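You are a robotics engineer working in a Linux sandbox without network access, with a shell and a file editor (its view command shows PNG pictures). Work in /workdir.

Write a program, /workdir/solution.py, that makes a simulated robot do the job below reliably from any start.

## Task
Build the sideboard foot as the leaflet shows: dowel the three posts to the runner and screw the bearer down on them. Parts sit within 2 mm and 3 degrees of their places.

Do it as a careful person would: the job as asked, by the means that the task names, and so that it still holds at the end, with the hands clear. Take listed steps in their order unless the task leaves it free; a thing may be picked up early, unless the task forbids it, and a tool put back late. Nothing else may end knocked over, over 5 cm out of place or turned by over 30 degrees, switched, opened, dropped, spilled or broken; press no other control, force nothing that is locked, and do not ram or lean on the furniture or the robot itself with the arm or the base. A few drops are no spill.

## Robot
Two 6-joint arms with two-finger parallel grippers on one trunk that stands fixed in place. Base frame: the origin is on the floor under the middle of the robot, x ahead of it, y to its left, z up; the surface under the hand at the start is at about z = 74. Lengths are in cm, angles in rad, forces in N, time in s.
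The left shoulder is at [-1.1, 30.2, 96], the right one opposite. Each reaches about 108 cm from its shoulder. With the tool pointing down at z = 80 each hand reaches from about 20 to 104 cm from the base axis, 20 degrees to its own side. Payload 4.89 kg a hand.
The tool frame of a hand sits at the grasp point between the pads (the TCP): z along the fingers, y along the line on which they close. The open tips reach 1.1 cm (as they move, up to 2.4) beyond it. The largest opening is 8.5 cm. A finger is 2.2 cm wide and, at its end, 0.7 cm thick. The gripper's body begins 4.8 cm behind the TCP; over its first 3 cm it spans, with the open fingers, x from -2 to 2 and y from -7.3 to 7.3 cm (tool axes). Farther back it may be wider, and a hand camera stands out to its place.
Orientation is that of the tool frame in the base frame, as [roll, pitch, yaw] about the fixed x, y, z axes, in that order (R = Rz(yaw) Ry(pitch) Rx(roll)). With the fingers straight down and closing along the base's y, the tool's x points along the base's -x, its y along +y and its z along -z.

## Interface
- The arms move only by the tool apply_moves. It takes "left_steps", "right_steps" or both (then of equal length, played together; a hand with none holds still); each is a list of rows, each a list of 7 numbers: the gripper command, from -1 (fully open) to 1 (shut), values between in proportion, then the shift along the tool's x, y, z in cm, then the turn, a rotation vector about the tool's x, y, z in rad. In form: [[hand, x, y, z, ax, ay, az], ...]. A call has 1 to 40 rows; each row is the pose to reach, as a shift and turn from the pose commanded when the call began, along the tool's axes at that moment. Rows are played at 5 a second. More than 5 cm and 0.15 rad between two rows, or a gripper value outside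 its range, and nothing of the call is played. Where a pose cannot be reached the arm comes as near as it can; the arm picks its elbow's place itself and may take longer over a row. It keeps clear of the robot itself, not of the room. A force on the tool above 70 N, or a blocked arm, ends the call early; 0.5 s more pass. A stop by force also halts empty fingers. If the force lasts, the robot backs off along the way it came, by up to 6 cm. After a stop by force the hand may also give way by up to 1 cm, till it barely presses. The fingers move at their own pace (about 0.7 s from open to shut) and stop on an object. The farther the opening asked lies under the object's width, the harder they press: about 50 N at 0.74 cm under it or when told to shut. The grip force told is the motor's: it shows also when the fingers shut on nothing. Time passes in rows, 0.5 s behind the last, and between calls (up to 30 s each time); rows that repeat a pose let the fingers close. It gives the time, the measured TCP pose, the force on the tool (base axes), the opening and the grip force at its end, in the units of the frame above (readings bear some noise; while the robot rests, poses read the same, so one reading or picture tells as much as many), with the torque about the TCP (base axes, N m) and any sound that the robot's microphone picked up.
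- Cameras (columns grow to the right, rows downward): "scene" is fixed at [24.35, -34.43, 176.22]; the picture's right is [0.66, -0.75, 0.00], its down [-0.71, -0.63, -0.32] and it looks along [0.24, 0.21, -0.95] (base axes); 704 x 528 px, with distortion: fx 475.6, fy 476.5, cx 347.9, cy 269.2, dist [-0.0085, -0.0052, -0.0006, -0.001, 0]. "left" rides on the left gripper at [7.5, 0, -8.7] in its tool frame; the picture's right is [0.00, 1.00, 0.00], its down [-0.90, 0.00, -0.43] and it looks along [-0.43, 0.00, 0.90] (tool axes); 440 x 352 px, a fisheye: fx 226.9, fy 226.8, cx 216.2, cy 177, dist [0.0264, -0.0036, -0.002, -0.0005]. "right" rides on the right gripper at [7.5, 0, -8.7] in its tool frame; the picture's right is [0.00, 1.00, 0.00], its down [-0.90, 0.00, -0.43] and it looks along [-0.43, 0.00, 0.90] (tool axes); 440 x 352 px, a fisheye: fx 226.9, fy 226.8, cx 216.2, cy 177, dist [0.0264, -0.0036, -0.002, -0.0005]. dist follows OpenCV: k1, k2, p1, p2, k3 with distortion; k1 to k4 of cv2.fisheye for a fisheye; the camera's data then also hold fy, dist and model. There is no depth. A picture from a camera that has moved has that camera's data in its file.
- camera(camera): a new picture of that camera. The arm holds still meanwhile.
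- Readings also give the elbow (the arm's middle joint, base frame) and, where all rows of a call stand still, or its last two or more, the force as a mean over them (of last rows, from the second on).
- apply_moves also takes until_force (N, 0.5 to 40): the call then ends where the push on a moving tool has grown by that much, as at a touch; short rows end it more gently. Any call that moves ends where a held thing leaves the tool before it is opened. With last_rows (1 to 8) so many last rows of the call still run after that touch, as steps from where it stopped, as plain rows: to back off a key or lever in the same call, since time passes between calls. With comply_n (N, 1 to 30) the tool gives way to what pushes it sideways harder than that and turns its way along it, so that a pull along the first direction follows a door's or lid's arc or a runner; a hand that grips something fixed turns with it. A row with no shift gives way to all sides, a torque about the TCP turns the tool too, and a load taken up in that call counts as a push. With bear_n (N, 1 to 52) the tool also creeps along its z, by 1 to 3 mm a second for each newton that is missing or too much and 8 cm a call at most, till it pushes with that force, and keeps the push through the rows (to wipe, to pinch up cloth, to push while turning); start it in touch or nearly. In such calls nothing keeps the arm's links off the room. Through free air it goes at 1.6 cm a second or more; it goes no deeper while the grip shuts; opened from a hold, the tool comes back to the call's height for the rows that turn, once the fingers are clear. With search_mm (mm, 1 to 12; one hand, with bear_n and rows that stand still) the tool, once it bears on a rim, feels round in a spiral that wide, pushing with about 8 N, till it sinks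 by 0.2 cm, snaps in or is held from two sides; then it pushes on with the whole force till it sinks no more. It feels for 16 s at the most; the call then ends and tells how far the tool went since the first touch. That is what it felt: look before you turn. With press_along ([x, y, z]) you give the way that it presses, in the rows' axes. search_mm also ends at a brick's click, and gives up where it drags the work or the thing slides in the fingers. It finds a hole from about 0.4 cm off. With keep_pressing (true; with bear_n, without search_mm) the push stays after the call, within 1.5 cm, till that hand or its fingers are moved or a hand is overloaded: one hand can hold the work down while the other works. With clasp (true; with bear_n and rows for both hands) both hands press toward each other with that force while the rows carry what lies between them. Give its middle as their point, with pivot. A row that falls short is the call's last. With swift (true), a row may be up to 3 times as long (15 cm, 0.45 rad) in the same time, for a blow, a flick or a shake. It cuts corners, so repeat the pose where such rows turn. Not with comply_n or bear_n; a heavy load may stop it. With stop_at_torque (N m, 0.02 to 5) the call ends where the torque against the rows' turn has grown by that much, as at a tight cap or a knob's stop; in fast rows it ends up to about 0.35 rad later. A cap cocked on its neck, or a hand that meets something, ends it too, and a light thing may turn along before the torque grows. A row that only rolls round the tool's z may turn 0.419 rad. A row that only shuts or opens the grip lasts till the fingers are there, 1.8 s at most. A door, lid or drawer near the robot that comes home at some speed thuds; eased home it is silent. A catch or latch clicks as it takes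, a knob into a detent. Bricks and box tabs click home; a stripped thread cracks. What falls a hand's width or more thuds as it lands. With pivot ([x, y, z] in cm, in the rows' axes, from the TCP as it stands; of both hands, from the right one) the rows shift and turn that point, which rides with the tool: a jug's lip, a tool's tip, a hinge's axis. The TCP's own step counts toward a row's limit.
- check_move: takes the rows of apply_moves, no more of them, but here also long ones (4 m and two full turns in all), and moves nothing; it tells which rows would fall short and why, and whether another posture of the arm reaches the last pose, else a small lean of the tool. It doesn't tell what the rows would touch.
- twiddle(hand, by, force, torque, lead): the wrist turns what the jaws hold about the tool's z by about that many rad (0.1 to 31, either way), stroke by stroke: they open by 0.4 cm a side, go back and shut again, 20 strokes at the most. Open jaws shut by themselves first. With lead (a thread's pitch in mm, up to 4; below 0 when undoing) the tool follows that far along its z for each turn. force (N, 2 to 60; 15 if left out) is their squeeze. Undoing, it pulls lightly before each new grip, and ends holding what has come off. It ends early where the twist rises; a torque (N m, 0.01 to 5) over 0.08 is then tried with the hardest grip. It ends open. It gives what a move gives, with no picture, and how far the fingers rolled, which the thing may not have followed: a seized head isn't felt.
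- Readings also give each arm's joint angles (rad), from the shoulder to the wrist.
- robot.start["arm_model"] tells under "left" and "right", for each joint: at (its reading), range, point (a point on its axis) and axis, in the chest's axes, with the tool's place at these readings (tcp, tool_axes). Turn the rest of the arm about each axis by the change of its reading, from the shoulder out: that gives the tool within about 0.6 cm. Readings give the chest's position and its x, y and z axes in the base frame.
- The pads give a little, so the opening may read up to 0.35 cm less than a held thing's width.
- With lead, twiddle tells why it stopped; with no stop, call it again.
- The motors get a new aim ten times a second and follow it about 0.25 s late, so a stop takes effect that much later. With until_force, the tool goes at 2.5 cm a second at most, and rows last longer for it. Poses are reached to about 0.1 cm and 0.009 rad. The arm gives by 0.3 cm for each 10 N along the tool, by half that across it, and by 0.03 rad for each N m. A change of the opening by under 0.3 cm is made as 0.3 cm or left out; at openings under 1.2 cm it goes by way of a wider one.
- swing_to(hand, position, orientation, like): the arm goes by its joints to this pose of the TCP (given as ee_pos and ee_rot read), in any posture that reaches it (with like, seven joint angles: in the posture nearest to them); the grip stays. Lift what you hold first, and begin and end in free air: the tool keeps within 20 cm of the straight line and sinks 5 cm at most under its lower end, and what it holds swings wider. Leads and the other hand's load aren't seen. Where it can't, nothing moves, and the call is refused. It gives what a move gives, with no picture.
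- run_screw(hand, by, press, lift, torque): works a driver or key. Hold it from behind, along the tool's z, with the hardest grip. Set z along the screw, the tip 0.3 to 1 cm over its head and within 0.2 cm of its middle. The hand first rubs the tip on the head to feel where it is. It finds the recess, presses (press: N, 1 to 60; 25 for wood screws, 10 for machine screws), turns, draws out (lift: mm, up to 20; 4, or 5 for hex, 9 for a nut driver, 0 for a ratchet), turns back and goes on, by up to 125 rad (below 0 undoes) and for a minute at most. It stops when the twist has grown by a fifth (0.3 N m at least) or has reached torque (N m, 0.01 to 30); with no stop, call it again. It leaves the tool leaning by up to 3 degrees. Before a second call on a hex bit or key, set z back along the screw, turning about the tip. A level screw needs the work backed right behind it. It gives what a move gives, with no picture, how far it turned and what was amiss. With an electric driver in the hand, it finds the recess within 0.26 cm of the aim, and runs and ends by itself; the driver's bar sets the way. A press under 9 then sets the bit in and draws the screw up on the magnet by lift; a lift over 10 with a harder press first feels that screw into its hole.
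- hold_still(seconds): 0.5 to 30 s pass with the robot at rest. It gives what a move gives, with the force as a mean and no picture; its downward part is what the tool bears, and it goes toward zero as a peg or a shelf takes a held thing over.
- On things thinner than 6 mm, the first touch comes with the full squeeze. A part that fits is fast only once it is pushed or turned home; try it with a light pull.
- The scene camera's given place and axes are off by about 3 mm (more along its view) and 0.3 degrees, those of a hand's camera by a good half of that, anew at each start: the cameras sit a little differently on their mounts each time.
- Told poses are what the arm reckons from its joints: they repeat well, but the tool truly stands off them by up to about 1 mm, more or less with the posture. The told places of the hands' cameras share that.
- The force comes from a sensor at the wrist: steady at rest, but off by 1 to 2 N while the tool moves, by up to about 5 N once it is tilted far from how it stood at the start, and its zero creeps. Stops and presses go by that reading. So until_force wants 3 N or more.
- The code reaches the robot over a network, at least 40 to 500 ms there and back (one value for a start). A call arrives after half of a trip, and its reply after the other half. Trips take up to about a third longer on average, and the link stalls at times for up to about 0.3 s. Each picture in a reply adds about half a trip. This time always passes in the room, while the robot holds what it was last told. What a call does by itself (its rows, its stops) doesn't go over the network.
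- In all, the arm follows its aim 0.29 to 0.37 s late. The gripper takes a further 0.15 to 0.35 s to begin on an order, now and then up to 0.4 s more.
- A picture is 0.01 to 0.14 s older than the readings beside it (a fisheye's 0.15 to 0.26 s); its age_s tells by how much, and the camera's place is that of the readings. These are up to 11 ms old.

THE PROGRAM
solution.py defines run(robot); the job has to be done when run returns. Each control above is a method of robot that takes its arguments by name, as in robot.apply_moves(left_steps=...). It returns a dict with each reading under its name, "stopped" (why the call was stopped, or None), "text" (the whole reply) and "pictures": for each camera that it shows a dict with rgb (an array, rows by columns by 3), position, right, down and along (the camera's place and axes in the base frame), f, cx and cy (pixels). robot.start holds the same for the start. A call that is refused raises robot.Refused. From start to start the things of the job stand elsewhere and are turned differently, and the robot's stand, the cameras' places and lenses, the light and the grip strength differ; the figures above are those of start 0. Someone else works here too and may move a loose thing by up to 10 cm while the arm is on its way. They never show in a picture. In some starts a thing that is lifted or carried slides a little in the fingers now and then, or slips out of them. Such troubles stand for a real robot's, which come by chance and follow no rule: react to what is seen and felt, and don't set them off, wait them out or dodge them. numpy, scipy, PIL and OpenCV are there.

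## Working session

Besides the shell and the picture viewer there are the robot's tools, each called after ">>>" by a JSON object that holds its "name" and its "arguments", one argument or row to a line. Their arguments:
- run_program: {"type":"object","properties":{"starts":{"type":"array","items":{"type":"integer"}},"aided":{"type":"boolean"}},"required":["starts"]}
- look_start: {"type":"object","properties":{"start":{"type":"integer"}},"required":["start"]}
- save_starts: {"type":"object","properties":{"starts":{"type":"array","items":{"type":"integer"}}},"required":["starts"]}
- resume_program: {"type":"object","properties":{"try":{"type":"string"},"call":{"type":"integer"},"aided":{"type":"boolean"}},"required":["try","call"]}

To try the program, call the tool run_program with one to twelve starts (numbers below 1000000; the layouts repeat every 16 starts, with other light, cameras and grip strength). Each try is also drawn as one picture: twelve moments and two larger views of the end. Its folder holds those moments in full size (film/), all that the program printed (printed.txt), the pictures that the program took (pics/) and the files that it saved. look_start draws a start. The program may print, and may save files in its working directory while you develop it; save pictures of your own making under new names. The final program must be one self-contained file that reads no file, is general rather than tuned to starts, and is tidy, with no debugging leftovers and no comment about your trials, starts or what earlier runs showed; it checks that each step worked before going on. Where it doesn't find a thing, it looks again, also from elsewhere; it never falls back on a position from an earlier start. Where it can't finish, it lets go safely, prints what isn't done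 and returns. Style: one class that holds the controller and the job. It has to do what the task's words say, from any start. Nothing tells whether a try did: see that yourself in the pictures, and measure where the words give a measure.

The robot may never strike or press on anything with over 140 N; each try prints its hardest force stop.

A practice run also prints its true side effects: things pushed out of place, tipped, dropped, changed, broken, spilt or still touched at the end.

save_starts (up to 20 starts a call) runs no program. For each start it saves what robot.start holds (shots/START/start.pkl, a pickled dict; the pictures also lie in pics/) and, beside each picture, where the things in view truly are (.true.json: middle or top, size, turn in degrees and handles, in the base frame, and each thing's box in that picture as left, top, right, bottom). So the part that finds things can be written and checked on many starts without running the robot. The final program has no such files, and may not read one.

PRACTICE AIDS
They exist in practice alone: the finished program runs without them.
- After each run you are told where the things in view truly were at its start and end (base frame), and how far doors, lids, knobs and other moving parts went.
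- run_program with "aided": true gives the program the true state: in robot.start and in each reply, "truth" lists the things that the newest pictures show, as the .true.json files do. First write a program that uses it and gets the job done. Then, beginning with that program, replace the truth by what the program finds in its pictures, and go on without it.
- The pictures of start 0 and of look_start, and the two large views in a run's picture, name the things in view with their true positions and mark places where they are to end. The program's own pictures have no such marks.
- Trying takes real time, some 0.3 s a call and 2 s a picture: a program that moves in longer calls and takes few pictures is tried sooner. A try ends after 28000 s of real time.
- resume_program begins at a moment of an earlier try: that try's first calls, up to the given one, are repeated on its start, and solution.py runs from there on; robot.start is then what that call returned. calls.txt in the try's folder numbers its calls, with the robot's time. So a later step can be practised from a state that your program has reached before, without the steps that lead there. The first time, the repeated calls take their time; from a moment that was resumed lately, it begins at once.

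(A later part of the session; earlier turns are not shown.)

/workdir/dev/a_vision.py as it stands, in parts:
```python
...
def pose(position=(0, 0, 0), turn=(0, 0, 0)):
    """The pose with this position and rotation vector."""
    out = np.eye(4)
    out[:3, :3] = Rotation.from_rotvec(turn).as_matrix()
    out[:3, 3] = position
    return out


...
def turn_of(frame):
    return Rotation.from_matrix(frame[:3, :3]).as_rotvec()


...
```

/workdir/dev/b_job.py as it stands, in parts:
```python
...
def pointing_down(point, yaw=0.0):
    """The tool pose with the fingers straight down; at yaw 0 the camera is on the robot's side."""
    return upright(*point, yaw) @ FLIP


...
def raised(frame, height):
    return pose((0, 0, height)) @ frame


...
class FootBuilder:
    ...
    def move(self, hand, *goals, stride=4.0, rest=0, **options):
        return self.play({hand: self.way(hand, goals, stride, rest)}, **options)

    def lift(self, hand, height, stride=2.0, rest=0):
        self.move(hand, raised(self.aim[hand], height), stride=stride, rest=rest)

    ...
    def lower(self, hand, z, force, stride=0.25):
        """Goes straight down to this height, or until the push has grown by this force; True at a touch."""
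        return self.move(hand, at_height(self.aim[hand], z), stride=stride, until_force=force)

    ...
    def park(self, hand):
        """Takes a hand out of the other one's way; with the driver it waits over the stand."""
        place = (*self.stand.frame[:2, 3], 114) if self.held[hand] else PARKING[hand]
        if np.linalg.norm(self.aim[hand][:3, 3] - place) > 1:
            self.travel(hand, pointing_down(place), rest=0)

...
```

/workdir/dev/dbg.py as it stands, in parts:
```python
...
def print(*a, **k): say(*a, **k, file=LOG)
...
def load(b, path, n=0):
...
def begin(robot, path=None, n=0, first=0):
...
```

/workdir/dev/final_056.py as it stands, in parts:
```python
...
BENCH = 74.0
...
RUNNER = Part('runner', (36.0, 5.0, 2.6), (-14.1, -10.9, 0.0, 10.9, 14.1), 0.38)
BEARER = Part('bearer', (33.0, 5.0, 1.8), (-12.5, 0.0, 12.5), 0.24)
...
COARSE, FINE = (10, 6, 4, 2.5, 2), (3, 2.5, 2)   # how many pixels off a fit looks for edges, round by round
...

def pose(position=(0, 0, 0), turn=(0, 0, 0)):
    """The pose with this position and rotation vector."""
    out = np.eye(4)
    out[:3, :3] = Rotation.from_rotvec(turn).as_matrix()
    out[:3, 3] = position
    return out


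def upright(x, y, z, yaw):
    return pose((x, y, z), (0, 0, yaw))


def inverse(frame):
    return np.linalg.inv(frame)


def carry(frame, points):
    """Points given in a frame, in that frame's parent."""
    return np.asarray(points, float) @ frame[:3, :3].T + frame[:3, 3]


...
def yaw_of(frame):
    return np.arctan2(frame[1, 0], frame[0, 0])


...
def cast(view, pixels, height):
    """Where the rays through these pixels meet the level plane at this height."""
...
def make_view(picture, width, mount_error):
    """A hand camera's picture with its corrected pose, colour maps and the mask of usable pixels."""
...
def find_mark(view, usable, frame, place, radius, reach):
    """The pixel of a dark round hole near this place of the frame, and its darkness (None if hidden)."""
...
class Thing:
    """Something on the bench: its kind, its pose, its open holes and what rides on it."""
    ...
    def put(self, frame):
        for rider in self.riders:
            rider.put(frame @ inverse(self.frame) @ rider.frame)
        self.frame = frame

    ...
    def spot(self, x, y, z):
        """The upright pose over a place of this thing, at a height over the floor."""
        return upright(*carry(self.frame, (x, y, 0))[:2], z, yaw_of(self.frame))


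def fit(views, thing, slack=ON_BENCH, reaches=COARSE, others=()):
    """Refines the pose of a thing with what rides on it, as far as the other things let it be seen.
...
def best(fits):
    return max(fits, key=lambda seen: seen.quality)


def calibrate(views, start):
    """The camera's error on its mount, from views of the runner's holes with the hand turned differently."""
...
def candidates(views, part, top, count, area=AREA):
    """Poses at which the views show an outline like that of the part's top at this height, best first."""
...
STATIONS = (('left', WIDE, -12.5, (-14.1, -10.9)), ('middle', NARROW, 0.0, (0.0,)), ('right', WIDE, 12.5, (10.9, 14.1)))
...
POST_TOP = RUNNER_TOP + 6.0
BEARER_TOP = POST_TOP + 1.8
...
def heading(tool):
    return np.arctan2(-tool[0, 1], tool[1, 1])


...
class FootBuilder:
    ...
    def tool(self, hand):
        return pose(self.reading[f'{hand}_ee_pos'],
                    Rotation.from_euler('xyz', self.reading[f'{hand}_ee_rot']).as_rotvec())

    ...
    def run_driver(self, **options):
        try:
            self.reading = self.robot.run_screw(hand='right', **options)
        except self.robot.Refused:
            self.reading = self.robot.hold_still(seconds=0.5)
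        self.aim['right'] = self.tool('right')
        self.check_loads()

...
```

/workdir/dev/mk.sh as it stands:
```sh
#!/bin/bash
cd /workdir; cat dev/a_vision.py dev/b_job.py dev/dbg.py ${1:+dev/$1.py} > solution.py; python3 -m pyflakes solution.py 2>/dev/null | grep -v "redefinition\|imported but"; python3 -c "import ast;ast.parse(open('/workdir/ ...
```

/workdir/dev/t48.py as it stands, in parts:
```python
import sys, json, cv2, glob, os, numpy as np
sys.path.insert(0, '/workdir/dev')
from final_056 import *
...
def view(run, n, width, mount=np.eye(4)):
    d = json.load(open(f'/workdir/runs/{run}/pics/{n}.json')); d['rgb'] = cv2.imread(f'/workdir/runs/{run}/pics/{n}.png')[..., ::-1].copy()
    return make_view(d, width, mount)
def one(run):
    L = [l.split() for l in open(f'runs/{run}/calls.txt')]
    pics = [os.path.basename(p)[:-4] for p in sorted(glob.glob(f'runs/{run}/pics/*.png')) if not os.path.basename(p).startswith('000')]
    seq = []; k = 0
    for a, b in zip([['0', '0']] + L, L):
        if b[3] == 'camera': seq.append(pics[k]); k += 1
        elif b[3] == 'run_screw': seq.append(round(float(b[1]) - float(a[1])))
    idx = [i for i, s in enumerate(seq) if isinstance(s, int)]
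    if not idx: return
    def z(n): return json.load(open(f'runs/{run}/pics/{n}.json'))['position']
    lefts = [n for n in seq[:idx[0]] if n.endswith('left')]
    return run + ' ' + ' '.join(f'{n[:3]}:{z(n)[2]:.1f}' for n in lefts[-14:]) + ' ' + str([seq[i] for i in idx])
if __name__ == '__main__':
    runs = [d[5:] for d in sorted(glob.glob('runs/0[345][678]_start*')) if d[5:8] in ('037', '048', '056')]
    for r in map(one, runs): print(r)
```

```bash
cd /workdir && cat > dev/t49.py <<'E'
import sys, json, cv2, glob, os, numpy as np
sys.path.insert(0, '/workdir/dev')
from final_056 import *
np.set_printoptions(precision=2, suppress=True, linewidth=200)
def view(run, n, width, mount=np.eye(4)):
    d = json.load(open(f'/workdir/runs/{run}/pics/{n}.json')); d['rgb'] = cv2.imread(f'/workdir/runs/{run}/pics/{n}.png')[..., ::-1].copy()
    return make_view(d, width, mount)
def locate(v, part, top, r=14):
    x, y = carry(v.tool, (5, 0, 0))[:2]
    starts = candidates([v], part, top, 3, (x - r - 16, x + r + 16, y - r - 16, y + r + 16))
    return best(fit([v], Thing(part, s), reaches=(6, 4, 2.5, 2)) for s in starts)
def one(run):
    L = [l.split() for l in open(f'runs/{run}/calls.txt')]
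    pics = [os.path.basename(p)[:-4] for p in sorted(glob.glob(f'runs/{run}/pics/*.png')) if not os.path.basename(p).startswith('000')]
    seq = []; k = 0
    for a, b in zip([['0', '0']] + L, L):
        if b[3] == 'camera': seq.append(pics[k]); k += 1
        elif b[3] == 'run_screw': seq.append(round(float(b[1]) - float(a[1])))
    idx = [i for i, s in enumerate(seq) if isinstance(s, int)]
    if not idx: return ''
    def z(n): return json.load(open(f'runs/{run}/pics/{n}.json'))['position'][2]
    lefts = [n for n in seq[:idx[0]] if n.endswith('left')]
    zs = [z(n) for n in lefts]
    i = next(i for i in range(4, len(zs)) if abs(zs[i] - 116.7) < 0.4 and abs(zs[i - 1] - 116.7) < 0.4 and abs(zs[i - 2] - 94.7) < 0.4)
    views = [view(run, n, 8.5) for n in lefts[i - 4:i + 1]]
    x, y = views[0].tool[:2, 3]
    mount, frame, errors = calibrate(views, upright(x, y, BENCH + 1.3, heading(views[0].tool) - np.pi / 2))
    out = [f'{run} cal {len(errors)} {errors.std():.2f} ' + str([seq[i] for i in idx])]
    j = max(j for j in range(len(zs)) if abs(zs[j] - 89.8) < 0.5)
    vr = view(run, lefts[j + 1], 0.0, mount)
    after = [n for n in lefts[j + 1:] if abs(z(n) - 102.1) < 0.2]
    x, y = carry(vr.tool, (5, 0, 0))[:2]
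    runner = Thing(RUNNER, upright(x, y, BENCH + 1.3, heading(vr.tool) - np.pi / 2)); runner.holes = []
    runner.riders = [Thing(part, runner.spot(xx, 0, POST_TOP - 3)) for _, part, xx, _ in STATIONS]
    s = best(fit([vr], runner, reaches=r) for r in (COARSE, FINE)); runner.put(s.frame)
    out.append(f'  runner q{s.quality:.2f} {s.frame[:2, 3]} {np.degrees(yaw_of(s.frame)):.2f}')
    pil = []
    for post in runner.riders:
        px, dark = find_mark(vr, vr.usable, post.frame, np.array([0, 0, 3.0]), 0.15, 0.45)
        pil.append(carry(inverse(post.frame), cast(vr, px, POST_TOP))[:2] if dark else None)
    out.append(f'  pilots {pil}')
    holes = np.outer(BEARER.marks, (1, 0, 0))
    for n in after:
        v = view(run, n, 7.5, mount)
        bearer = Thing(BEARER, runner.spot(0, 0, BEARER_TOP - 0.9))
        s = best(fit([v], bearer, reaches=r, others=[runner, *runner.riders]) for r in (COARSE, FINE))
        e = (carry(inverse(runner.frame) @ s.frame, holes) - holes)[:, :2]
        hs = []
        for xx in BEARER.marks:
            place = np.array([xx, 0, 0.8]); px, dark = find_mark(v, v.usable, s.frame, place, 0.24, 0.6)
            hs.append((carry(inverse(runner.frame), cast(v, px, BEARER_TOP - 0.1))[:2] - (xx, 0)) if dark else None)
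        out.append(f'  {n[:3]} q{s.quality:.2f} along {e[1, 0]:+.2f} L {e[0, 1]:+.2f} R {e[2, 1]:+.2f}   holes {hs}')
    return '\n'.join(out)
if __name__ == '__main__':
    from multiprocessing import Pool
    runs = [d[5:] for d in sorted(glob.glob('runs/0[345][678]_start*')) if d[5:8] in ('037', '048', '056')]
    for r in Pool(2).imap(one, runs): print(r.replace('array', ''))
E
time python3 dev/t49.py
```

```text
037_start162 cal 46 0.12 [42, 32, 43, 31, 32, 34]
  runner q0.89 [54.64 -8.87] -78.32
  pilots [([ 0.01, -0.02]), ([0., 0.]), ([-0.05, -0.  ])]
  296 q0.98 along +0.02 L -0.10 R +0.05   holes [([ 0.04, -0.14]), ([ 0.02, -0.07]), ([ 0., -0.])]
037_start163 cal 46 0.12 [43, 30, 94, 31, 30, 44, 30]
  runner q0.81 [42.93 -3.62] -92.28
  pilots [([0.02, 0.  ]), ([0.01, 0.01]), ([-0.05, -0.02])]
  294 q1.00 along +0.03 L -0.05 R +0.05   holes [([ 0.07, -0.09]), ([ 0.04, -0.02]), ([-0.01,  0.04])]
037_start164 cal 46 0.14 [44, 35, 42, 30, 34, 30]
  runner q0.13 [35.33 27.24] -113.29
  pilots [None, None, ([ 0.07, -0.27])]
  285 q0.00 along +0.00 L +0.00 R -0.00   holes [None, None, None]
  287 q0.00 along +0.00 L +0.00 R -0.00   holes [None, None, None]
  304 q0.00 along +0.00 L +0.00 R -0.00   holes [None, None, None]
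  306 q0.00 along +0.00 L +0.00 R -0.00   holes [None, None, None]
  347 q0.00 along +0.00 L +0.00 R -0.00   holes [None, None, None]
  349 q0.00 along +0.00 L +0.00 R -0.00   holes [None, None, None]
  351 q0.00 along +0.00 L +0.00 R -0.00   holes [None, None, None]
  393 q0.00 along +0.00 L +0.00 R -0.00   holes [None, None, None]
037_start165 cal 46 0.15 [43, 78, 46, 71, 58, 76, 47, 62, 79]
  runner q0.82 [49.86 -5.92] -94.04
  pilots [([-0.,  0.]), ([ 0.01, -0.  ]), ([-0.02, -0.  ])]
  282 q1.00 along +0.02 L +0.05 R -0.04   holes [([0.  , 0.03]), ([ 0.05, -0.02]), ([ 0.  , -0.06])]
037_start166 cal 46 0.11 [28, 30, 45, 32, 30, 32]
  runner q0.91 [49.06 -1.63] -87.57
  pilots [([ 0.02, -0.01]), ([-0.01,  0.  ]), ([-0.04, -0.  ])]
  285 q1.00 along +0.08 L -0.09 R +0.03   holes [([ 0.07, -0.13]), ([ 0.09, -0.06]), ([ 0.07, -0.03])]
037_start167 cal 46 0.16 [42, 32, 37, 31, 29, 34]
  runner q0.93 [47.52 -7.98] -75.64
  pilots [([ 0.02, -0.02]), ([0.01, 0.01]), ([-0.02, -0.01])]
  295 q1.00 along +0.00 L +0.05 R +0.01   holes [([0.04, 0.02]), ([0.01, 0.  ]), ([-0.04, -0.02])]
037_start168 cal 46 0.12 [42, 33, 44, 34, 41, 34]
  runner q0.89 [47.65 -4.64] -88.44
  pilots [([-0.  , -0.01]), ([-0.  ,  0.01]), ([-0.03,  0.01])]
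  418 q1.00 along -0.02 L -0.07 R -0.04   holes [([-0.03, -0.07]), ([-0.02, -0.05]), ([-0.03, -0.06])]
037_start169 cal 46 0.13 [42, 33, 40, 28, 36, 31]
  runner q0.82 [42.8  -4.99] -89.44
  pilots [([0.  , 0.01]), ([-0.  , -0.01]), ([-0.02,  0.01])]
  287 q1.00 along -0.06 L -0.09 R -0.04   holes [([-0.07, -0.12]), ([-0.05, -0.11]), ([-0.09, -0.08])]
037_start170 cal 46 0.11 [44, 42, 30, 44, 30, 30, 31]
  runner q0.88 [47.53 -1.4 ] -91.05
  pilots [([ 0., -0.]), ([0.  , 0.01]), ([-0.02,  0.01])]
  306 q1.00 along +0.06 L -0.05 R +0.04   holes [([ 0.08, -0.08]), ([ 0.08, -0.02]), ([-0.01,  0.  ])]
037_start171 cal 46 0.17 [28, 31, 31, 29, 37, 33]
  runner q0.84 [43.73 -6.94] -89.31
  pilots [([-0.02, -0.  ]), ([ 0., -0.]), ([-0.03, -0.01])]
  311 q1.00 along +0.08 L +0.04 R -0.01   holes [([0.08, 0.01]), ([ 0.09, -0.  ]), ([ 0.04, -0.04])]
037_start172 cal 46 0.13 [41, 30, 42, 33, 39, 32]
  runner q0.88 [ 56.18 -17.41] -99.58
  pilots [([ 0.02, -0.  ]), ([-0.  , -0.01]), ([-0.05, -0.01])]
  294 q1.00 along +0.06 L -0.14 R -0.09   holes [([ 0.05, -0.16]), ([ 0.07, -0.15]), ([ 0.05, -0.1 ])]
  297 q1.00 along +0.05 L -0.11 R -0.07   holes [([ 0.05, -0.14]), ([ 0.02, -0.09]), ([ 0.06, -0.1 ])]
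  310 q1.00 along +0.01 L -0.02 R -0.01   holes [([ 0.01, -0.05]), ([ 0.02, -0.05]), ([-0.  , -0.03])]
037_start173 cal 46 0.12 [42, 34, 45, 36, 48, 36]
  runner q0.91 [ 54.12 -14.06] -71.77
  pilots [([0.01, 0.  ]), ([-0.01,  0.01]), ([-0.04,  0.02])]
  296 q1.00 along -0.01 L -0.12 R -0.02   holes [([ 0.03, -0.15]), ([-0.04, -0.1 ]), ([-0.03, -0.06])]
  298 q1.00 along -0.01 L -0.11 R -0.01   holes [([ 0.02, -0.13]), ([-0.06, -0.07]), ([-0.02, -0.06])]
  311 q1.00 along +0.07 L -0.06 R -0.01   holes [([ 0.09, -0.07]), ([ 0.05, -0.07]), ([ 0.04, -0.05])]
048_start174 cal 46 0.21 [42, 38, 43, 33, 31, 36]
  runner q0.94 [44.93 -7.27] -86.38
  pilots [([0.02, 0.  ]), ([-0.01, -0.  ]), ([-0.04, -0.01])]
  283 q1.00 along -0.04 L +0.04 R +0.03   holes [([-0.01,  0.01]), ([-0.06, -0.01]), ([-0.09,  0.02])]
048_start175 cal 46 0.14 [42, 31, 34, 33, 45, 34]
  runner q0.84 [50.68 -6.26] -91.70
  pilots [([-0.,  0.]), ([0.01, 0.01]), ([-0.01,  0.01])]
  310 q0.99 along +0.06 L +0.03 R -0.06   holes [([0.07, 0.01]), ([ 0.07, -0.03]), ([ 0.02, -0.09])]
048_start176 cal 46 0.14 [43, 64, 40, 73, 69, 37, 32, 29, 26, 26]
  runner q0.86 [54.57 -9.63] -82.04
  pilots [([-0.02,  0.  ]), ([ 0.01, -0.  ]), ([-0.01,  0.01])]
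  295 q0.83 along +0.05 L +0.10 R +0.09   holes [([0.02, 0.11]), ([0.06, 0.07]), ([0.03, 0.09])]

048_start178 cal 46 0.12 [43, 31, 31, 31, 76, 34]
  runner q0.84 [54.26 -9.25] -78.19
  pilots [([-0.01, -0.02]), ([0.02, 0.  ]), ([-0.04, -0.01])]
  294 q1.00 along -0.03 L +0.03 R -0.03   holes [([-0.  ,  0.04]), ([-0.03, -0.01]), ([-0.06, -0.07])]
048_start179 cal 46 0.11 [43, 31, 35, 38, 43, 32]
  runner q0.92 [43.37 -3.53] -92.47
  pilots [([-0.  , -0.02]), ([-0.  , -0.01]), ([-0.02,  0.01])]
  276 q1.00 along -0.08 L +0.00 R +0.12   holes [([-0.05, -0.03]), ([-0.07,  0.03]), ([-0.1,  0.1])]
  278 q1.00 along -0.05 L +0.01 R +0.15   holes [([-0.01, -0.03]), ([-0.05,  0.04]), ([-0.09,  0.14])]
  293 q1.00 along -0.06 L +0.02 R +0.14   holes [([-0.04, -0.02]), ([-0.04,  0.03]), ([-0.08,  0.12])]
  295 q1.00 along -0.06 L +0.04 R +0.14   holes [([-0.02,  0.  ]), ([-0.05,  0.06]), ([-0.09,  0.13])]
  311 q1.00 along +0.08 L +0.02 R +0.12   holes [([0.09, 0.  ]), ([0.08, 0.02]), ([0.06, 0.12])]
048_start180 cal 46 0.15 [47, 32, 41, 36, 32, 33]
  runner q0.80 [46.02 -6.67] -101.20
  pilots [([ 0.01, -0.01]), ([-0.01,  0.01]), ([-0.02,  0.  ])]
  287 q0.98 along -0.02 L -0.01 R -0.02   holes [([-0.03, -0.06]), ([-0.01, -0.07]), ([-0.04, -0.05])]
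048_start181 cal 46 0.12 [94, 32, 45, 31, 43, 30]
  runner q0.82 [49.58 -6.13] -94.35
  pilots [([ 0.02, -0.  ]), ([ 0.02, -0.01]), ([-0.05, -0.01])]
  290 q1.00 along +0.04 L +0.04 R +0.02   holes [([0.04, 0.02]), ([0.05, 0.  ]), ([0.02, 0.01])]
048_start182 cal 46 0.14 [41, 31, 29, 32, 31, 34]
  runner q0.88 [49.57 -0.91] -86.78
  pilots [([ 0.01, -0.01]), ([ 0.02, -0.  ]), ([-0.03, -0.02])]
  318 q1.00 along -0.06 L -0.01 R +0.04   holes [([-0.05, -0.04]), ([-0.04, -0.01]), ([-0.1 ,  0.04])]
048_start183 cal 46 0.13 [81, 36, 47, 30, 34, 34]
  runner q0.87 [47.4  -8.27] -75.20
  pilots [([ 0.01, -0.01]), ([-0.01, -0.  ]), ([-0.04,  0.  ])]
  285 q1.00 along -0.02 L -0.04 R +0.00   holes [([-0.01, -0.06]), ([-0.02, -0.05]), ([-0.06,  0.  ])]
048_start184 cal 46 0.16 [45, 31, 41, 30, 32, 34]
  runner q0.90 [48.31 -3.98] -90.13
  pilots [([-0.  , -0.01]), ([-0.01,  0.01]), ([-0.02, -0.01])]
  296 q0.99 along -0.03 L -0.06 R +0.04   holes [([-0.08, -0.08]), ([-0.01, -0.04]), ([-0.05,  0.03])]
048_start185 cal 46 0.13 [42, 33, 30, 30, 41, 30]
  runner q0.84 [42.57 -5.42] -89.50
  pilots [([ 0.04, -0.02]), ([0., 0.]), ([-0.05, -0.02])]
  282 q1.00 along -0.05 L -0.06 R -0.03   holes [([ 0.01, -0.11]), ([-0.07, -0.07]), ([-0.07, -0.1 ])]
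056_start186 cal 46 0.15 [44, 30, 41, 28, 38, 32]
  runner q0.93 [48.01 -1.26] -91.77
  pilots [([ 0.02, -0.01]), ([-0.  , -0.01]), ([-0.04, -0.01])]
  293 q1.00 along -0.08 L +0.10 R +0.02   holes [([-0.04,  0.08]), ([-0.08,  0.03]), ([-0.09, -0.  ])]
056_start187 cal 46 0.16 [31, 33, 47, 32, 44, 34]
  runner q0.86 [43.69 -7.1 ] -89.44
  pilots [([-0.01, -0.  ]), ([0.01, 0.  ]), ([-0.02,  0.01])]
  303 q1.00 along +0.07 L -0.07 R -0.06   holes [([ 0.06, -0.07]), ([ 0.08, -0.1 ]), ([ 0.01, -0.06])]
056_start188 cal 46 0.16 [45, 31, 41, 33, 94, 30]
  runner q0.86 [ 56.1  -17.75] -99.70
  pilots [([-0.01, -0.01]), ([ 0.  , -0.01]), ([-0.02,  0.04])]
  284 q1.00 along +0.08 L -0.01 R -0.00   holes [([ 0.07, -0.06]), ([ 0.1 , -0.01]), ([ 0.04, -0.05])]
056_start189 cal 46 0.15 [28, 30, 42, 30, 42, 30]
  runner q0.87 [ 54.63 -14.61] -72.27
  pilots [([ 0.01, -0.03]), ([-0., -0.]), ([-0.02, -0.02])]
  302 q1.00 along +0.02 L -0.04 R +0.04   holes [([ 0.01, -0.06]), ([ 0.01, -0.03]), ([0.01, 0.01])]
056_start190 cal 46 0.12 [32, 76, 32, 42, 32, 43, 31]
  runner q0.85 [44.91 -7.14] -86.75
  pilots [([0.02, 0.  ]), ([0.  , 0.01]), ([-0.06,  0.01])]
  312 q1.00 along +0.09 L +0.07 R +0.09   holes [([0.1 , 0.06]), ([0.08, 0.07]), ([0.04, 0.08])]
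056_start191 cal 46 0.18 [42, 30, 43, 34, 29, 33]
  runner q0.87 [50.94 -6.5 ] -90.90
  pilots [([0., 0.]), ([-0.  ,  0.02]), ([-0.03, -0.01])]
  279 q1.00 along +0.04 L -0.04 R -0.01   holes [([ 0.03, -0.09]), ([ 0.08, -0.03]), ([ 0.01, -0.06])]
056_start192 cal 46 0.12 [45, 33, 41, 31, 47, 32]
  runner q0.92 [53.71 -9.4 ] -81.42
  pilots [([-0.  , -0.01]), ([-0.  ,  0.01]), ([-0.03, -0.  ])]
  289 q1.00 along -0.04 L -0.07 R -0.04   holes [([ 0. , -0.1]), ([-0.06, -0.07]), ([-0.05, -0.08])]
056_start193 cal 46 0.22 [42, 33, 42, 71, 26, 74, 36, 74]
  runner q0.92 [52.39 -7.83] -74.61
  pilots [([-0.02, -0.01]), ([0.01, 0.02]), ([-0.02,  0.  ])]
  280 q1.00 along -0.08 L -0.18 R -0.04   holes [([-0.11, -0.2 ]), ([-0.07, -0.12]), ([-0.08, -0.09])]
  282 q0.99 along -0.10 L -0.17 R -0.01   holes [([-0.08, -0.2 ]), ([-0.1 , -0.12]), ([-0.11, -0.06])]
  297 q0.99 along +0.04 L -0.03 R -0.13   holes [([ 0.06, -0.07]), ([ 0.02, -0.1 ]), ([ 0.03, -0.17])]
  299 q0.99 along +0.04 L -0.01 R -0.13   holes [([ 0.02, -0.04]), ([ 0.05, -0.1 ]), ([ 0.03, -0.17])]
  312 q1.00 along +0.02 L -0.16 R -0.05   holes [([ 0.02, -0.2 ]), ([ 0.03, -0.13]), ([-0.01, -0.1 ])]
  314 q0.99 along -0.02 L -0.16 R -0.07   holes [([ 0.01, -0.18]), ([-0.03, -0.13]), ([-0.03, -0.1 ])]
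  327 q0.99 along -0.05 L -0.16 R -0.07   holes [([-0.04, -0.19]), ([-0.05, -0.12]), ([-0.05, -0.12])]
056_start194 cal 46 0.10 [42, 32, 36, 34, 44, 32]
  runner q0.90 [54.02 -9.24] -77.73
  pilots [([ 0., -0.]), ([-0.01,  0.01]), ([-0.01, -0.01])]
  283 q0.98 along +0.05 L -0.10 R +0.06   holes [([ 0.06, -0.13]), ([ 0.05, -0.04]), ([ 0.02, -0.01])]
056_start195 cal 46 0.11 [47, 30, 43, 30, 35, 32]
  runner q0.78 [43.01 -3.43] -91.13
  pilots [([ 0.02, -0.01]), ([ 0.01, -0.  ]), ([-0.03,  0.  ])]
  295 q0.96 along +0.02 L -0.04 R +0.13   holes [([ 0.04, -0.06]), ([0.03, 0.03]), ([-0.03,  0.14])]
  297 q0.97 along +0.01 L -0.04 R +0.13   holes [([ 0.03, -0.05]), ([0.02, 0.03]), ([-0.03,  0.14])]
  310 q0.99 along +0.01 L +0.02 R -0.02   holes [([0.04, 0.  ]), ([ 0.02, -0.01]), ([-0.04, -0.04])]
056_start196 cal 46 0.11 [42, 32, 46, 30, 46, 33]
  runner q0.87 [46.17 -6.73] -102.94
  pilots [([-0.01, -0.02]), ([0., 0.]), ([-0.01, -0.01])]
  284 q0.98 along +0.07 L +0.05 R -0.15   holes [([0.05, 0.03]), ([ 0.09, -0.08]), ([ 0.06, -0.19])]
  286 q0.98 along +0.05 L +0.05 R -0.15   holes [([0.06, 0.03]), ([ 0.06, -0.08]), ([ 0.03, -0.2 ])]
  299 q0.98 along -0.04 L -0.05 R -0.06   holes [([-0.04, -0.1 ]), ([-0.04, -0.09]), ([-0.05, -0.11])]
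056_start197 cal 46 0.11 [45, 33, 40, 28, 31, 32]
  runner q0.85 [49.23 -6.04] -94.20
  pilots [([-0., -0.]), ([ 0.02, -0.01]), ([-0.02, -0.  ])]
  289 q0.99 along +0.05 L -0.01 R +0.05   holes [([ 0.05, -0.03]), ([ 0.06, -0.  ]), ([0.04, 0.04])]
real	0m14.424s
user	0m26.414s
sys	0m0.522s
```

```bash
cd /workdir && cat > dev/e21.py <<'E'


def run(robot):
    b = begin(robot)
    b.park('right')
    rng = np.random.default_rng(1)
    def err(goal):
        t = b.tool('left'); d = inverse(goal) @ t
        return np.array([d[0, 3], d[1, 3], d[2, 3]]), turn_of(d)
    def show(tag, goal):
        s, r = err(goal); a = inverse(goal) @ b.aim['left']
        say(tag, 'pos', s.round(2), 'rot', (r * 1000).round(0), '| aim', a[:3, 3].round(2), (turn_of(a) * 1000).round(0), 'ends', (s[1] + 12.5 * r[2]).round(2), (s[1] - 12.5 * r[2]).round(2))
    for k in range(6):
        goal = pointing_down((rng.uniform(43, 56), rng.uniform(-15, -2), 92), rng.uniform(1.3, 1.85))
        b.move('left', pose((-8, 0, 3)) @ goal @ pose(turn=(0, 0, 0.2)))
        b.move('left', raised(goal, 2.5))
        b.lower('left', goal[2, 3], 5, 0.4)
        show(f'--{k} arrive', goal)
        for i in range(7):
            fix = inverse(b.tool('left')) @ goal
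            gain = 0.8 if k < 3 else 0.5
            b.move('left', b.aim['left'] @ pose(gain * fix[:3, 3] * (1, 1, 0), gain * turn_of(fix)), rest=1)
            show(f'  {i}', goal)
        for i in range(3):
            b.lift('left', -0.2, rest=1)
            show(f'  down', goal)
E
bash dev/mk.sh e21
```

```text
(no output)
```

>>> {"name": "run_program", "arguments": {
  "starts": [193]
}}

```text
start 193: the program ran to its end; ended at 103 s after 79 calls; force stops 0; side effects: none; picture: runs/057_start193/film.png
truly, at the start (base frame, cm): foot runner middle [52.6, -7.9, 75.3], turned -74.0 degrees; wide post middle [51.7, 26.5, 77.0], turned 177.0 degrees; narrow post middle [38.1, 18.8, 77.0], turned 166.0 degrees; wide post middle [59.7, 20.8, 77.0], turned -172.0 degrees; foot bearer middle [39.7, -5.2, 74.9], turned -93.0 degrees; wooden dowel middle [34.3, -30.1, 77.8], turned -97.0 degrees; wooden dowel middle [33.9, -33.1, 77.8], turned -97.0 degrees; wood screw middle [33.6, -36.1, 76.6], turned -97.0 degrees; wooden dowel middle [33.2, -39.0, 77.8], turned -97.0 degrees; wood screw middle [37.3, -30.5, 76.6], turned -97.0 degrees; wooden dowel middle [36.9, -33.4, 77.8], turned -97.0 degrees; wooden dowel middle [36.5, -36.4, 77.8], turned -97.0 degrees; wood screw middle [36.2, -39.4, 76.6], turned -97.0 degrees; electric cross screwdriver middle [58.3, -37.5, 89.9], turned -127.0 degrees; cross screwdriver middle [53.3, -44.2, 84.1], turned -127.0 degrees; foot leaflet middle [83.6, -6.6, 87.3], turned -94.0 degrees
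truly, at the end (base frame, cm): foot runner middle [52.6, -7.9, 75.3], turned -74.0 degrees; wide post middle [51.7, 26.5, 77.0], turned 177.0 degrees; narrow post middle [38.1, 18.8, 77.0], turned 166.0 degrees; wide post middle [59.7, 20.8, 77.0], turned -172.0 degrees; foot bearer middle [39.7, -5.2, 74.9], turned -93.0 degrees; wooden dowel middle [34.3, -30.1, 77.8], turned -97.0 degrees; wooden dowel middle [33.9, -33.1, 77.8], turned -97.0 degrees; wood screw middle [33.6, -36.1, 76.6], turned -97.0 degrees; wooden dowel middle [33.2, -39.0, 77.8], turned -97.0 degrees; wood screw middle [37.3, -30.5, 76.6], turned -97.0 degrees; wooden dowel middle [36.9, -33.4, 77.8], turned -97.0 degrees; wooden dowel middle [36.5, -36.4, 77.8], turned -97.0 degrees; wood screw middle [36.2, -39.4, 76.6], turned -97.0 degrees; cross screwdriver middle [53.3, -44.2, 84.1], turned -127.0 degrees; electric cross screwdriver middle [58.3, -37.5, 89.9], turned -127.0 degrees; way bar (green end pushed in: it drives in; red: o middle [57.9, -37.2, 84.8], slid to 0.5 (shut -0.5, open 0.5)
truly, parts that move: way bar (green end pushed in: it drives in; red: o slides from -5 (shut) to 5 (open) mm: 5 at the start, 5 to 5 on the way, 5 at the end
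] rot [-2.  2. -3.] | aim [0.01 0.01 0.2 ] [-1. -2.  1.] ends -0.09 -0.03
  down pos [-0.   -0.05  0.38] rot [-2.  2. -3.] | aim [0.01 0.01 0.4 ] [-1. -2.  1.] ends -0.08 -0.02
  down pos [-0.   -0.06  0.59] rot [-2.  2. -3.] | aim [0.01 0.01 0.6 ] [-1. -2.  1.] ends -0.09 -0.03
--4 arrive pos [ 0.03 -0.03  0.  ] rot [-4. -2.  6.] | aim [0. 0. 0.] [ 0. -0.  0.] ends 0.05 -0.1
  0 pos [ 0.02 -0.03  0.  ] rot [ 4.  5. -3.] | aim [-0.01  0.01  0.  ] [ 2.  1. -3.] ends -0.06 0.01
  1 pos [-0.06  0.01 -0.01] rot [-2. -2. -3.] | aim [-0.02  0.03  0.  ] [-0. -1. -2.] ends -0.02 0.05
  2 pos [ 0.02 -0.05  0.02] rot [-4. -2. -3.] | aim [0.01 0.02 0.  ] [ 1. -0. -0.] ends -0.08 -0.01
  3 pos [ 0.01 -0.06  0.01] rot [-2. -2. -3.] | aim [-0.    0.04  0.  ] [3. 1. 1.] ends -0.09 -0.02
  4 pos [-0.06  0.02  0.01] rot [4. 5. 6.] | aim [-0.01  0.07  0.  ] [3. 2. 3.] ends 0.1 -0.05
  5 pos [ 0.05 -0.04  0.02] rot [-4. -2. -3.] | aim [0.02 0.06 0.  ] [ 2. -1. -0.] ends -0.07 -0.0
  6 pos [-0.05  0.02  0.01] rot [-2. -2. -3.] | aim [-0.01  0.08  0.  ] [ 3. -0.  1.] ends -0.01 0.06
  down pos [-0.05  0.04  0.21] rot [-4. -2. -3.] | aim [-0.01  0.08  0.2 ] [ 3. -0.  1.] ends 0.01 0.08
  down pos [-0.05  0.03  0.4 ] rot [-4. -2. -3.] | aim [-0.01  0.08  0.4 ] [ 3. -0.  1.] ends -0.0 0.07
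  down pos [-0.06  0.02  0.63] rot [-4. -2. -3.] | aim [-0.01  0.08  0.6 ] [ 3. -0.  1.] ends -0.01 0.06
--5 arrive pos [-0.01 -0.03  0.01] rot [2. 2. 1.] | aim [-0.  0.  0.] [0. 0. 0.] ends -0.02 -0.05
  0 pos [-0.01 -0.03  0.01] rot [2. 2. 1.] | aim [0.   0.02 0.  ] [-1. -1. -1.] ends -0.02 -0.05
  1 pos [-0.01 -0.03  0.01] rot [2. 2. 1.] | aim [ 0.01  0.03 -0.  ] [-2. -2. -1.] ends -0.02 -0.05
  2 pos [-0.01 -0.03  0.01] rot [2. 2. 1.] | aim [ 0.01  0.05 -0.  ] [-2. -3. -2.] ends -0.02 -0.05
  3 pos [0.08 0.05 0.02] rot [-4. -7.  1.] | aim [ 0.02  0.07 -0.  ] [-3. -4. -2.] ends 0.07 0.04
  4 pos [-0.01 -0.01  0.01] rot [2. 2. 2.] | aim [-0.02  0.04 -0.  ] [-1. -1. -3.] ends 0.01 -0.04
  5 pos [-0.01 -0.01  0.02] rot [2. 2. 2.] | aim [-0.02  0.05 -0.  ] [-2. -2. -4.] ends 0.01 -0.04
  6 pos [-0.09  0.04  0.01] rot [-4. -7. -8.] | aim [-0.01  0.06 -0.  ] [-3. -3. -5.] ends -0.06 0.14
  down pos [-0.08  0.02  0.23] rot [-4. -7. -8.] | aim [-0.01  0.06  0.2 ] [-3. -3. -5.] ends -0.08 0.12
  down pos [-0.08  0.01  0.44] rot [-4. -7. -8.] | aim [-0.01  0.06  0.4 ] [-3. -3. -5.] ends -0.09 0.11
  down pos [-0.08  0.02  0.63] rot [-4. -7. -8.] | aim [-0.01  0.06  0.6 ] [-3. -3. -5.] ends -0.08 0.12
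```

```bash
cd /workdir && cp dev/final_056.py solution.py; cat runs/057_start193/printed.txt
```

```text
--0 arrive pos [ 0.02 -0.01  0.01] rot [-4.  2.  1.] | aim [0. 0. 0.] [ 0.  0. -0.] ends -0.0 -0.02
  0 pos [ 0.03 -0.   -0.01] rot [ 4. -3.  1.] | aim [-0.02  0.01  0.  ] [ 3. -2. -1.] ends 0.01 -0.01
  1 pos [ 0.03 -0.   -0.01] rot [ 4. -3.  1.] | aim [-0.04  0.01 -0.  ] [ 0.  1. -1.] ends 0.01 -0.01
  2 pos [-0.1  -0.02  0.01] rot [-4.  2.  1.] | aim [-0.06  0.01 -0.  ] [-3.  3. -2.] ends -0.01 -0.03
  3 pos [ 0.05 -0.01  0.01] rot [-4.  2.  1.] | aim [ 0.02  0.03 -0.  ] [-0.  2. -2.] ends 0.0 -0.01
  4 pos [-0.03  0.08 -0.01] rot [ 4. -3.  1.] | aim [-0.02  0.03 -0.  ] [ 3. -0. -3.] ends 0.09 0.07
  5 pos [-0.01 -0.05  0.01] rot [-4.  2.  1.] | aim [ 0.   -0.04 -0.  ] [ 0.  2. -3.] ends -0.05 -0.06
  6 pos [-0.02 -0.06  0.01] rot [-4.  2.  1.] | aim [ 0.02  0.01 -0.  ] [ 3.  1. -4.] ends -0.06 -0.07
  down pos [-0.   -0.06  0.23] rot [-4.  2.  1.] | aim [0.02 0.01 0.2 ] [ 3.  1. -4.] ends -0.05 -0.07
  down pos [ 0.01 -0.05  0.41] rot [-4.  2.  1.] | aim [0.02 0.01 0.4 ] [ 3.  1. -4.] ends -0.04 -0.06
  down pos [ 0.01 -0.07  0.62] rot [-4.  2.  1.] | aim [0.02 0.01 0.6 ] [ 3.  1. -4.] ends -0.06 -0.08
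--1 arrive pos [-0.01  0.01  0.03] rot [2. 4. 0.] | aim [0. 0. 0.] [-0. -0.  0.] ends 0.02 0.01
  0 pos [0.01 0.01 0.02] rot [-4. -4.  0.] | aim [ 0.   -0.01  0.  ] [-1. -3. -0.] ends 0.01 0.01
  1 pos [-0.01  0.01  0.  ] rot [2. 3. 0.] | aim [-0.01 -0.02 -0.  ] [ 2. -0. -0.] ends 0.02 0.01
  2 pos [-0.01  0.01  0.01] rot [2. 3. 0.] | aim [-0.   -0.03 -0.  ] [ 0. -2. -1.] ends 0.02 0.01
  3 pos [0.   0.01 0.02] rot [-4. -4.  0.] | aim [ 0.   -0.04 -0.  ] [-1. -5. -1.] ends 0.02 0.01
  4 pos [0.   0.01 0.01] rot [-4. -4.  0.] | aim [-0.   -0.05 -0.  ] [ 2. -2. -1.] ends 0.02 0.01
  5 pos [-0.05 -0.09  0.01] rot [2. 4. 0.] | aim [-0.   -0.06 -0.  ] [ 5.  2. -1.] ends -0.08 -0.09
  6 pos [0.02 0.   0.01] rot [2. 4. 0.] | aim [0.04 0.01 0.  ] [ 4. -2. -1.] ends 0.0 -0.0
  down pos [0.   0.01 0.22] rot [2. 4. 0.] | aim [0.04 0.01 0.2 ] [ 4. -2. -1.] ends 0.02 0.01
  down pos [-0.01  0.    0.43] rot [2. 4. 0.] | aim [0.04 0.01 0.4 ] [ 4. -2. -1.] ends 0.01 -0.0
  down pos [ 0.   -0.01  0.66] rot [2. 4. 0.] | aim [0.04 0.01 0.6 ] [ 4. -2. -1.] ends -0.0 -0.01
--2 arrive pos [ 0.05 -0.02  0.01] rot [-2. -2.  6.] | aim [0. 0. 0.] [0. 0. 0.] ends 0.05 -0.09
  0 pos [-0.04  0.04  0.02] rot [ 2.  6. -3.] | aim [-0.04  0.01  0.  ] [ 1.  2. -5.] ends -0.0 0.08
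  1 pos [ 0.04 -0.02 -0.03] rot [-2. -2. -3.] | aim [-0.01 -0.02 -0.  ] [-0. -3. -2.] ends -0.06 0.02
  2 pos [-0.04  0.02 -0.01] rot [-2. -2.  6.] | aim [-0.04 -0.   -0.  ] [ 1. -2.  1.] ends 0.09 -0.05
  3 pos [ 0.03 -0.03  0.  ] rot [-2. -2. -3.] | aim [-0.01 -0.02 -0.  ] [ 3.  0. -4.] ends -0.07 0.01
  4 pos [ 0.03 -0.03  0.  ] rot [-2. -2. -3.] | aim [-0.03  0.01 -0.  ] [ 4.  2. -1.] ends -0.07 0.01
  5 pos [-0.08  0.05  0.01] rot [2. 5. 6.] | aim [-0.05  0.03  0.  ] [5. 3. 2.] ends 0.12 -0.02
  6 pos [0.04 0.   0.02] rot [11.  2. -3.] | aim [ 0.01 -0.01 -0.  ] [ 4. -1. -3.] ends -0.04 0.04
  down pos [0.07 0.01 0.22] rot [11.  2. -3.] | aim [ 0.01 -0.01  0.2 ] [ 4. -1. -3.] ends -0.03 0.05
  down pos [ 0.   -0.09  0.43] rot [ 9.  2. -3.] | aim [ 0.01 -0.01  0.4 ] [ 4. -1. -3.] ends -0.13 -0.05
  down pos [ 0.01 -0.09  0.62] rot [ 9.  2. -3.] | aim [ 0.01 -0.01  0.6 ] [ 4. -1. -3.] ends -0.13 -0.05
--3 arrive pos [-0.   -0.05 -0.01] rot [-2.  2. -3.] | aim [0. 0. 0.] [ 0. -0.  0.] ends -0.08 -0.02
  0 pos [-0.   -0.05 -0.01] rot [-2.  2. -3.] | aim [0.   0.03 0.  ] [ 1. -1.  1.] ends -0.08 -0.02
  1 pos [ 0.04  0.04 -0.02] rot [ 5. -4.  5.] | aim [0.   0.05 0.  ] [ 2. -2.  3.] ends 0.11 -0.03
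  2 pos [ 0.03 -0.05 -0.03] rot [-2.  2. -3.] | aim [-0.02  0.03 -0.  ] [-1. -0. -0.] ends -0.08 -0.02
  3 pos [-0.03  0.07 -0.02] rot [-2.  2. -3.] | aim [-0.03  0.06 -0.  ] [ 0. -1.  1.] ends 0.03 0.1
  4 pos [-0.09 -0.01 -0.04] rot [-2.  2. -3.] | aim [-0.02  0.02 -0.  ] [ 1. -2.  3.] ends -0.05 0.02
  5 pos [ 0.03  0.04 -0.04] rot [ 6. -3.  6.] | aim [0.03 0.03 0.  ] [ 2. -3.  4.] ends 0.12 -0.04
  6 pos [ 0.03 -0.05  0.06] rot [-2.  2. -3.] | aim [ 0.01  0.01 -0.  ] [-1. -2.  1.] ends -0.08 -0.02
  down pos [ 0.01 -0.06  0.15] rot [-2.  2. -3.] | aim [0.01 0.01 0.2 ] [-1. -2.  1.] ends -0.09 -0.03
  down pos [-0.   -0.05  0.38] rot [-2.  2. -3.] | aim [0.01 0.01 0.4 ] [-1. -2.  1.] ends -0.08 -0.02
  down pos [-0.   -0.06  0.59] rot [-2.  2. -3.] | aim [0.01 0.01 0.6 ] [-1. -2.  1.] ends -0.09 -0.03
--4 arrive pos [ 0.03 -0.03  0.  ] rot [-4. -2.  6.] | aim [0. 0. 0.] [ 0. -0.  0.] ends 0.05 -0.1
  0 pos [ 0.02 -0.03  0.  ] rot [ 4.  5. -3.] | aim [-0.01  0.01  0.  ] [ 2.  1. -3.] ends -0.06 0.01
  1 pos [-0.06  0.01 -0.01] rot [-2. -2. -3.] | aim [-0.02  0.03  0.  ] [-0. -1. -2.] ends -0.02 0.05
  2 pos [ 0.02 -0.05  0.02] rot [-4. -2. -3.] | aim [0.01 0.02 0.  ] [ 1. -0. -0.] ends -0.08 -0.01
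  3 pos [ 0.01 -0.06  0.01] rot [-2. -2. -3.] | aim [-0.    0.04  0.  ] [3. 1. 1.] ends -0.09 -0.02
  4 pos [-0.06  0.02  0.01] rot [4. 5. 6.] | aim [-0.01  0.07  0.  ] [3. 2. 3.] ends 0.1 -0.05
  5 pos [ 0.05 -0.04  0.02] rot [-4. -2. -3.] | aim [0.02 0.06 0.  ] [ 2. -1. -0.] ends -0.07 -0.0
  6 pos [-0.05  0.02  0.01] rot [-2. -2. -3.] | aim [-0.01  0.08  0.  ] [ 3. -0.  1.] ends -0.01 0.06
  down pos [-0.05  0.04  0.21] rot [-4. -2. -3.] | aim [-0.01  0.08  0.2 ] [ 3. -0.  1.] ends 0.01 0.08
  down pos [-0.05  0.03  0.4 ] rot [-4. -2. -3.] | aim [-0.01  0.08  0.4 ] [ 3. -0.  1.] ends -0.0 0.07
  down pos [-0.06  0.02  0.63] rot [-4. -2. -3.] | aim [-0.01  0.08  0.6 ] [ 3. -0.  1.] ends -0.01 0.06
--5 arrive pos [-0.01 -0.03  0.01] rot [2. 2. 1.] | aim [-0.  0.  0.] [0. 0. 0.] ends -0.02 -0.05
  0 pos [-0.01 -0.03  0.01] rot [2. 2. 1.] | aim [0.   0.02 0.  ] [-1. -1. -1.] ends -0.02 -0.05
  1 pos [-0.01 -0.03  0.01] rot [2. 2. 1.] | aim [ 0.01  0.03 -0.  ] [-2. -2. -1.] ends -0.02 -0.05
  2 pos [-0.01 -0.03  0.01] rot [2. 2. 1.] | aim [ 0.01  0.05 -0.  ] [-2. -3. -2.] ends -0.02 -0.05
  3 pos [0.08 0.05 0.02] rot [-4. -7.  1.] | aim [ 0.02  0.07 -0.  ] [-3. -4. -2.] ends 0.07 0.04
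  4 pos [-0.01 -0.01  0.01] rot [2. 2. 2.] | aim [-0.02  0.04 -0.  ] [-1. -1. -3.] ends 0.01 -0.04
  5 pos [-0.01 -0.01  0.02] rot [2. 2. 2.] | aim [-0.02  0.05 -0.  ] [-2. -2. -4.] ends 0.01 -0.04
  6 pos [-0.09  0.04  0.01] rot [-4. -7. -8.] | aim [-0.01  0.06 -0.  ] [-3. -3. -5.] ends -0.06 0.14
  down pos [-0.08  0.02  0.23] rot [-4. -7. -8.] | aim [-0.01  0.06  0.2 ] [-3. -3. -5.] ends -0.08 0.12
  down pos [-0.08  0.01  0.44] rot [-4. -7. -8.] | aim [-0.01  0.06  0.4 ] [-3. -3. -5.] ends -0.09 0.11
  down pos [-0.08  0.02  0.63] rot [-4. -7. -8.] | aim [-0.01  0.06  0.6 ] [-3. -3. -5.] ends -0.08 0.12
```

```bash
cd /workdir && ls -t pics | head -50; ls runs/002_start0/pics runs/003*/pics 2>/dev/null | head -40; ls runs | head -5
```

```text
a.png
b.png
c.png
ml.png
leaf.png
m3.png
m2.png
m1.png
m0.png
runs/003_start5/pics:
000_left.json
000_left.png
000_right.json
000_right.png
000_scene.json
000_scene.png
005_right.json
005_right.png
007_right.json
007_right.png
010_right.json
010_right.png
012_right.json
012_right.png
015_right.json
015_right.png
018_right.json
018_right.png
020_right.json
020_right.png
035_right.json
035_right.png
038_right.json
038_right.png
041_right.json
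041_right.png
044_right.json
044_right.png
047_right.json
047_right.png
051_right.json
051_right.png
054_right.json
054_right.png
057_right.json
057_right.png
061_right.json
061_right.png
064_right.json
002_start6
003_start5
004_start100
004_start101
004_start102
```

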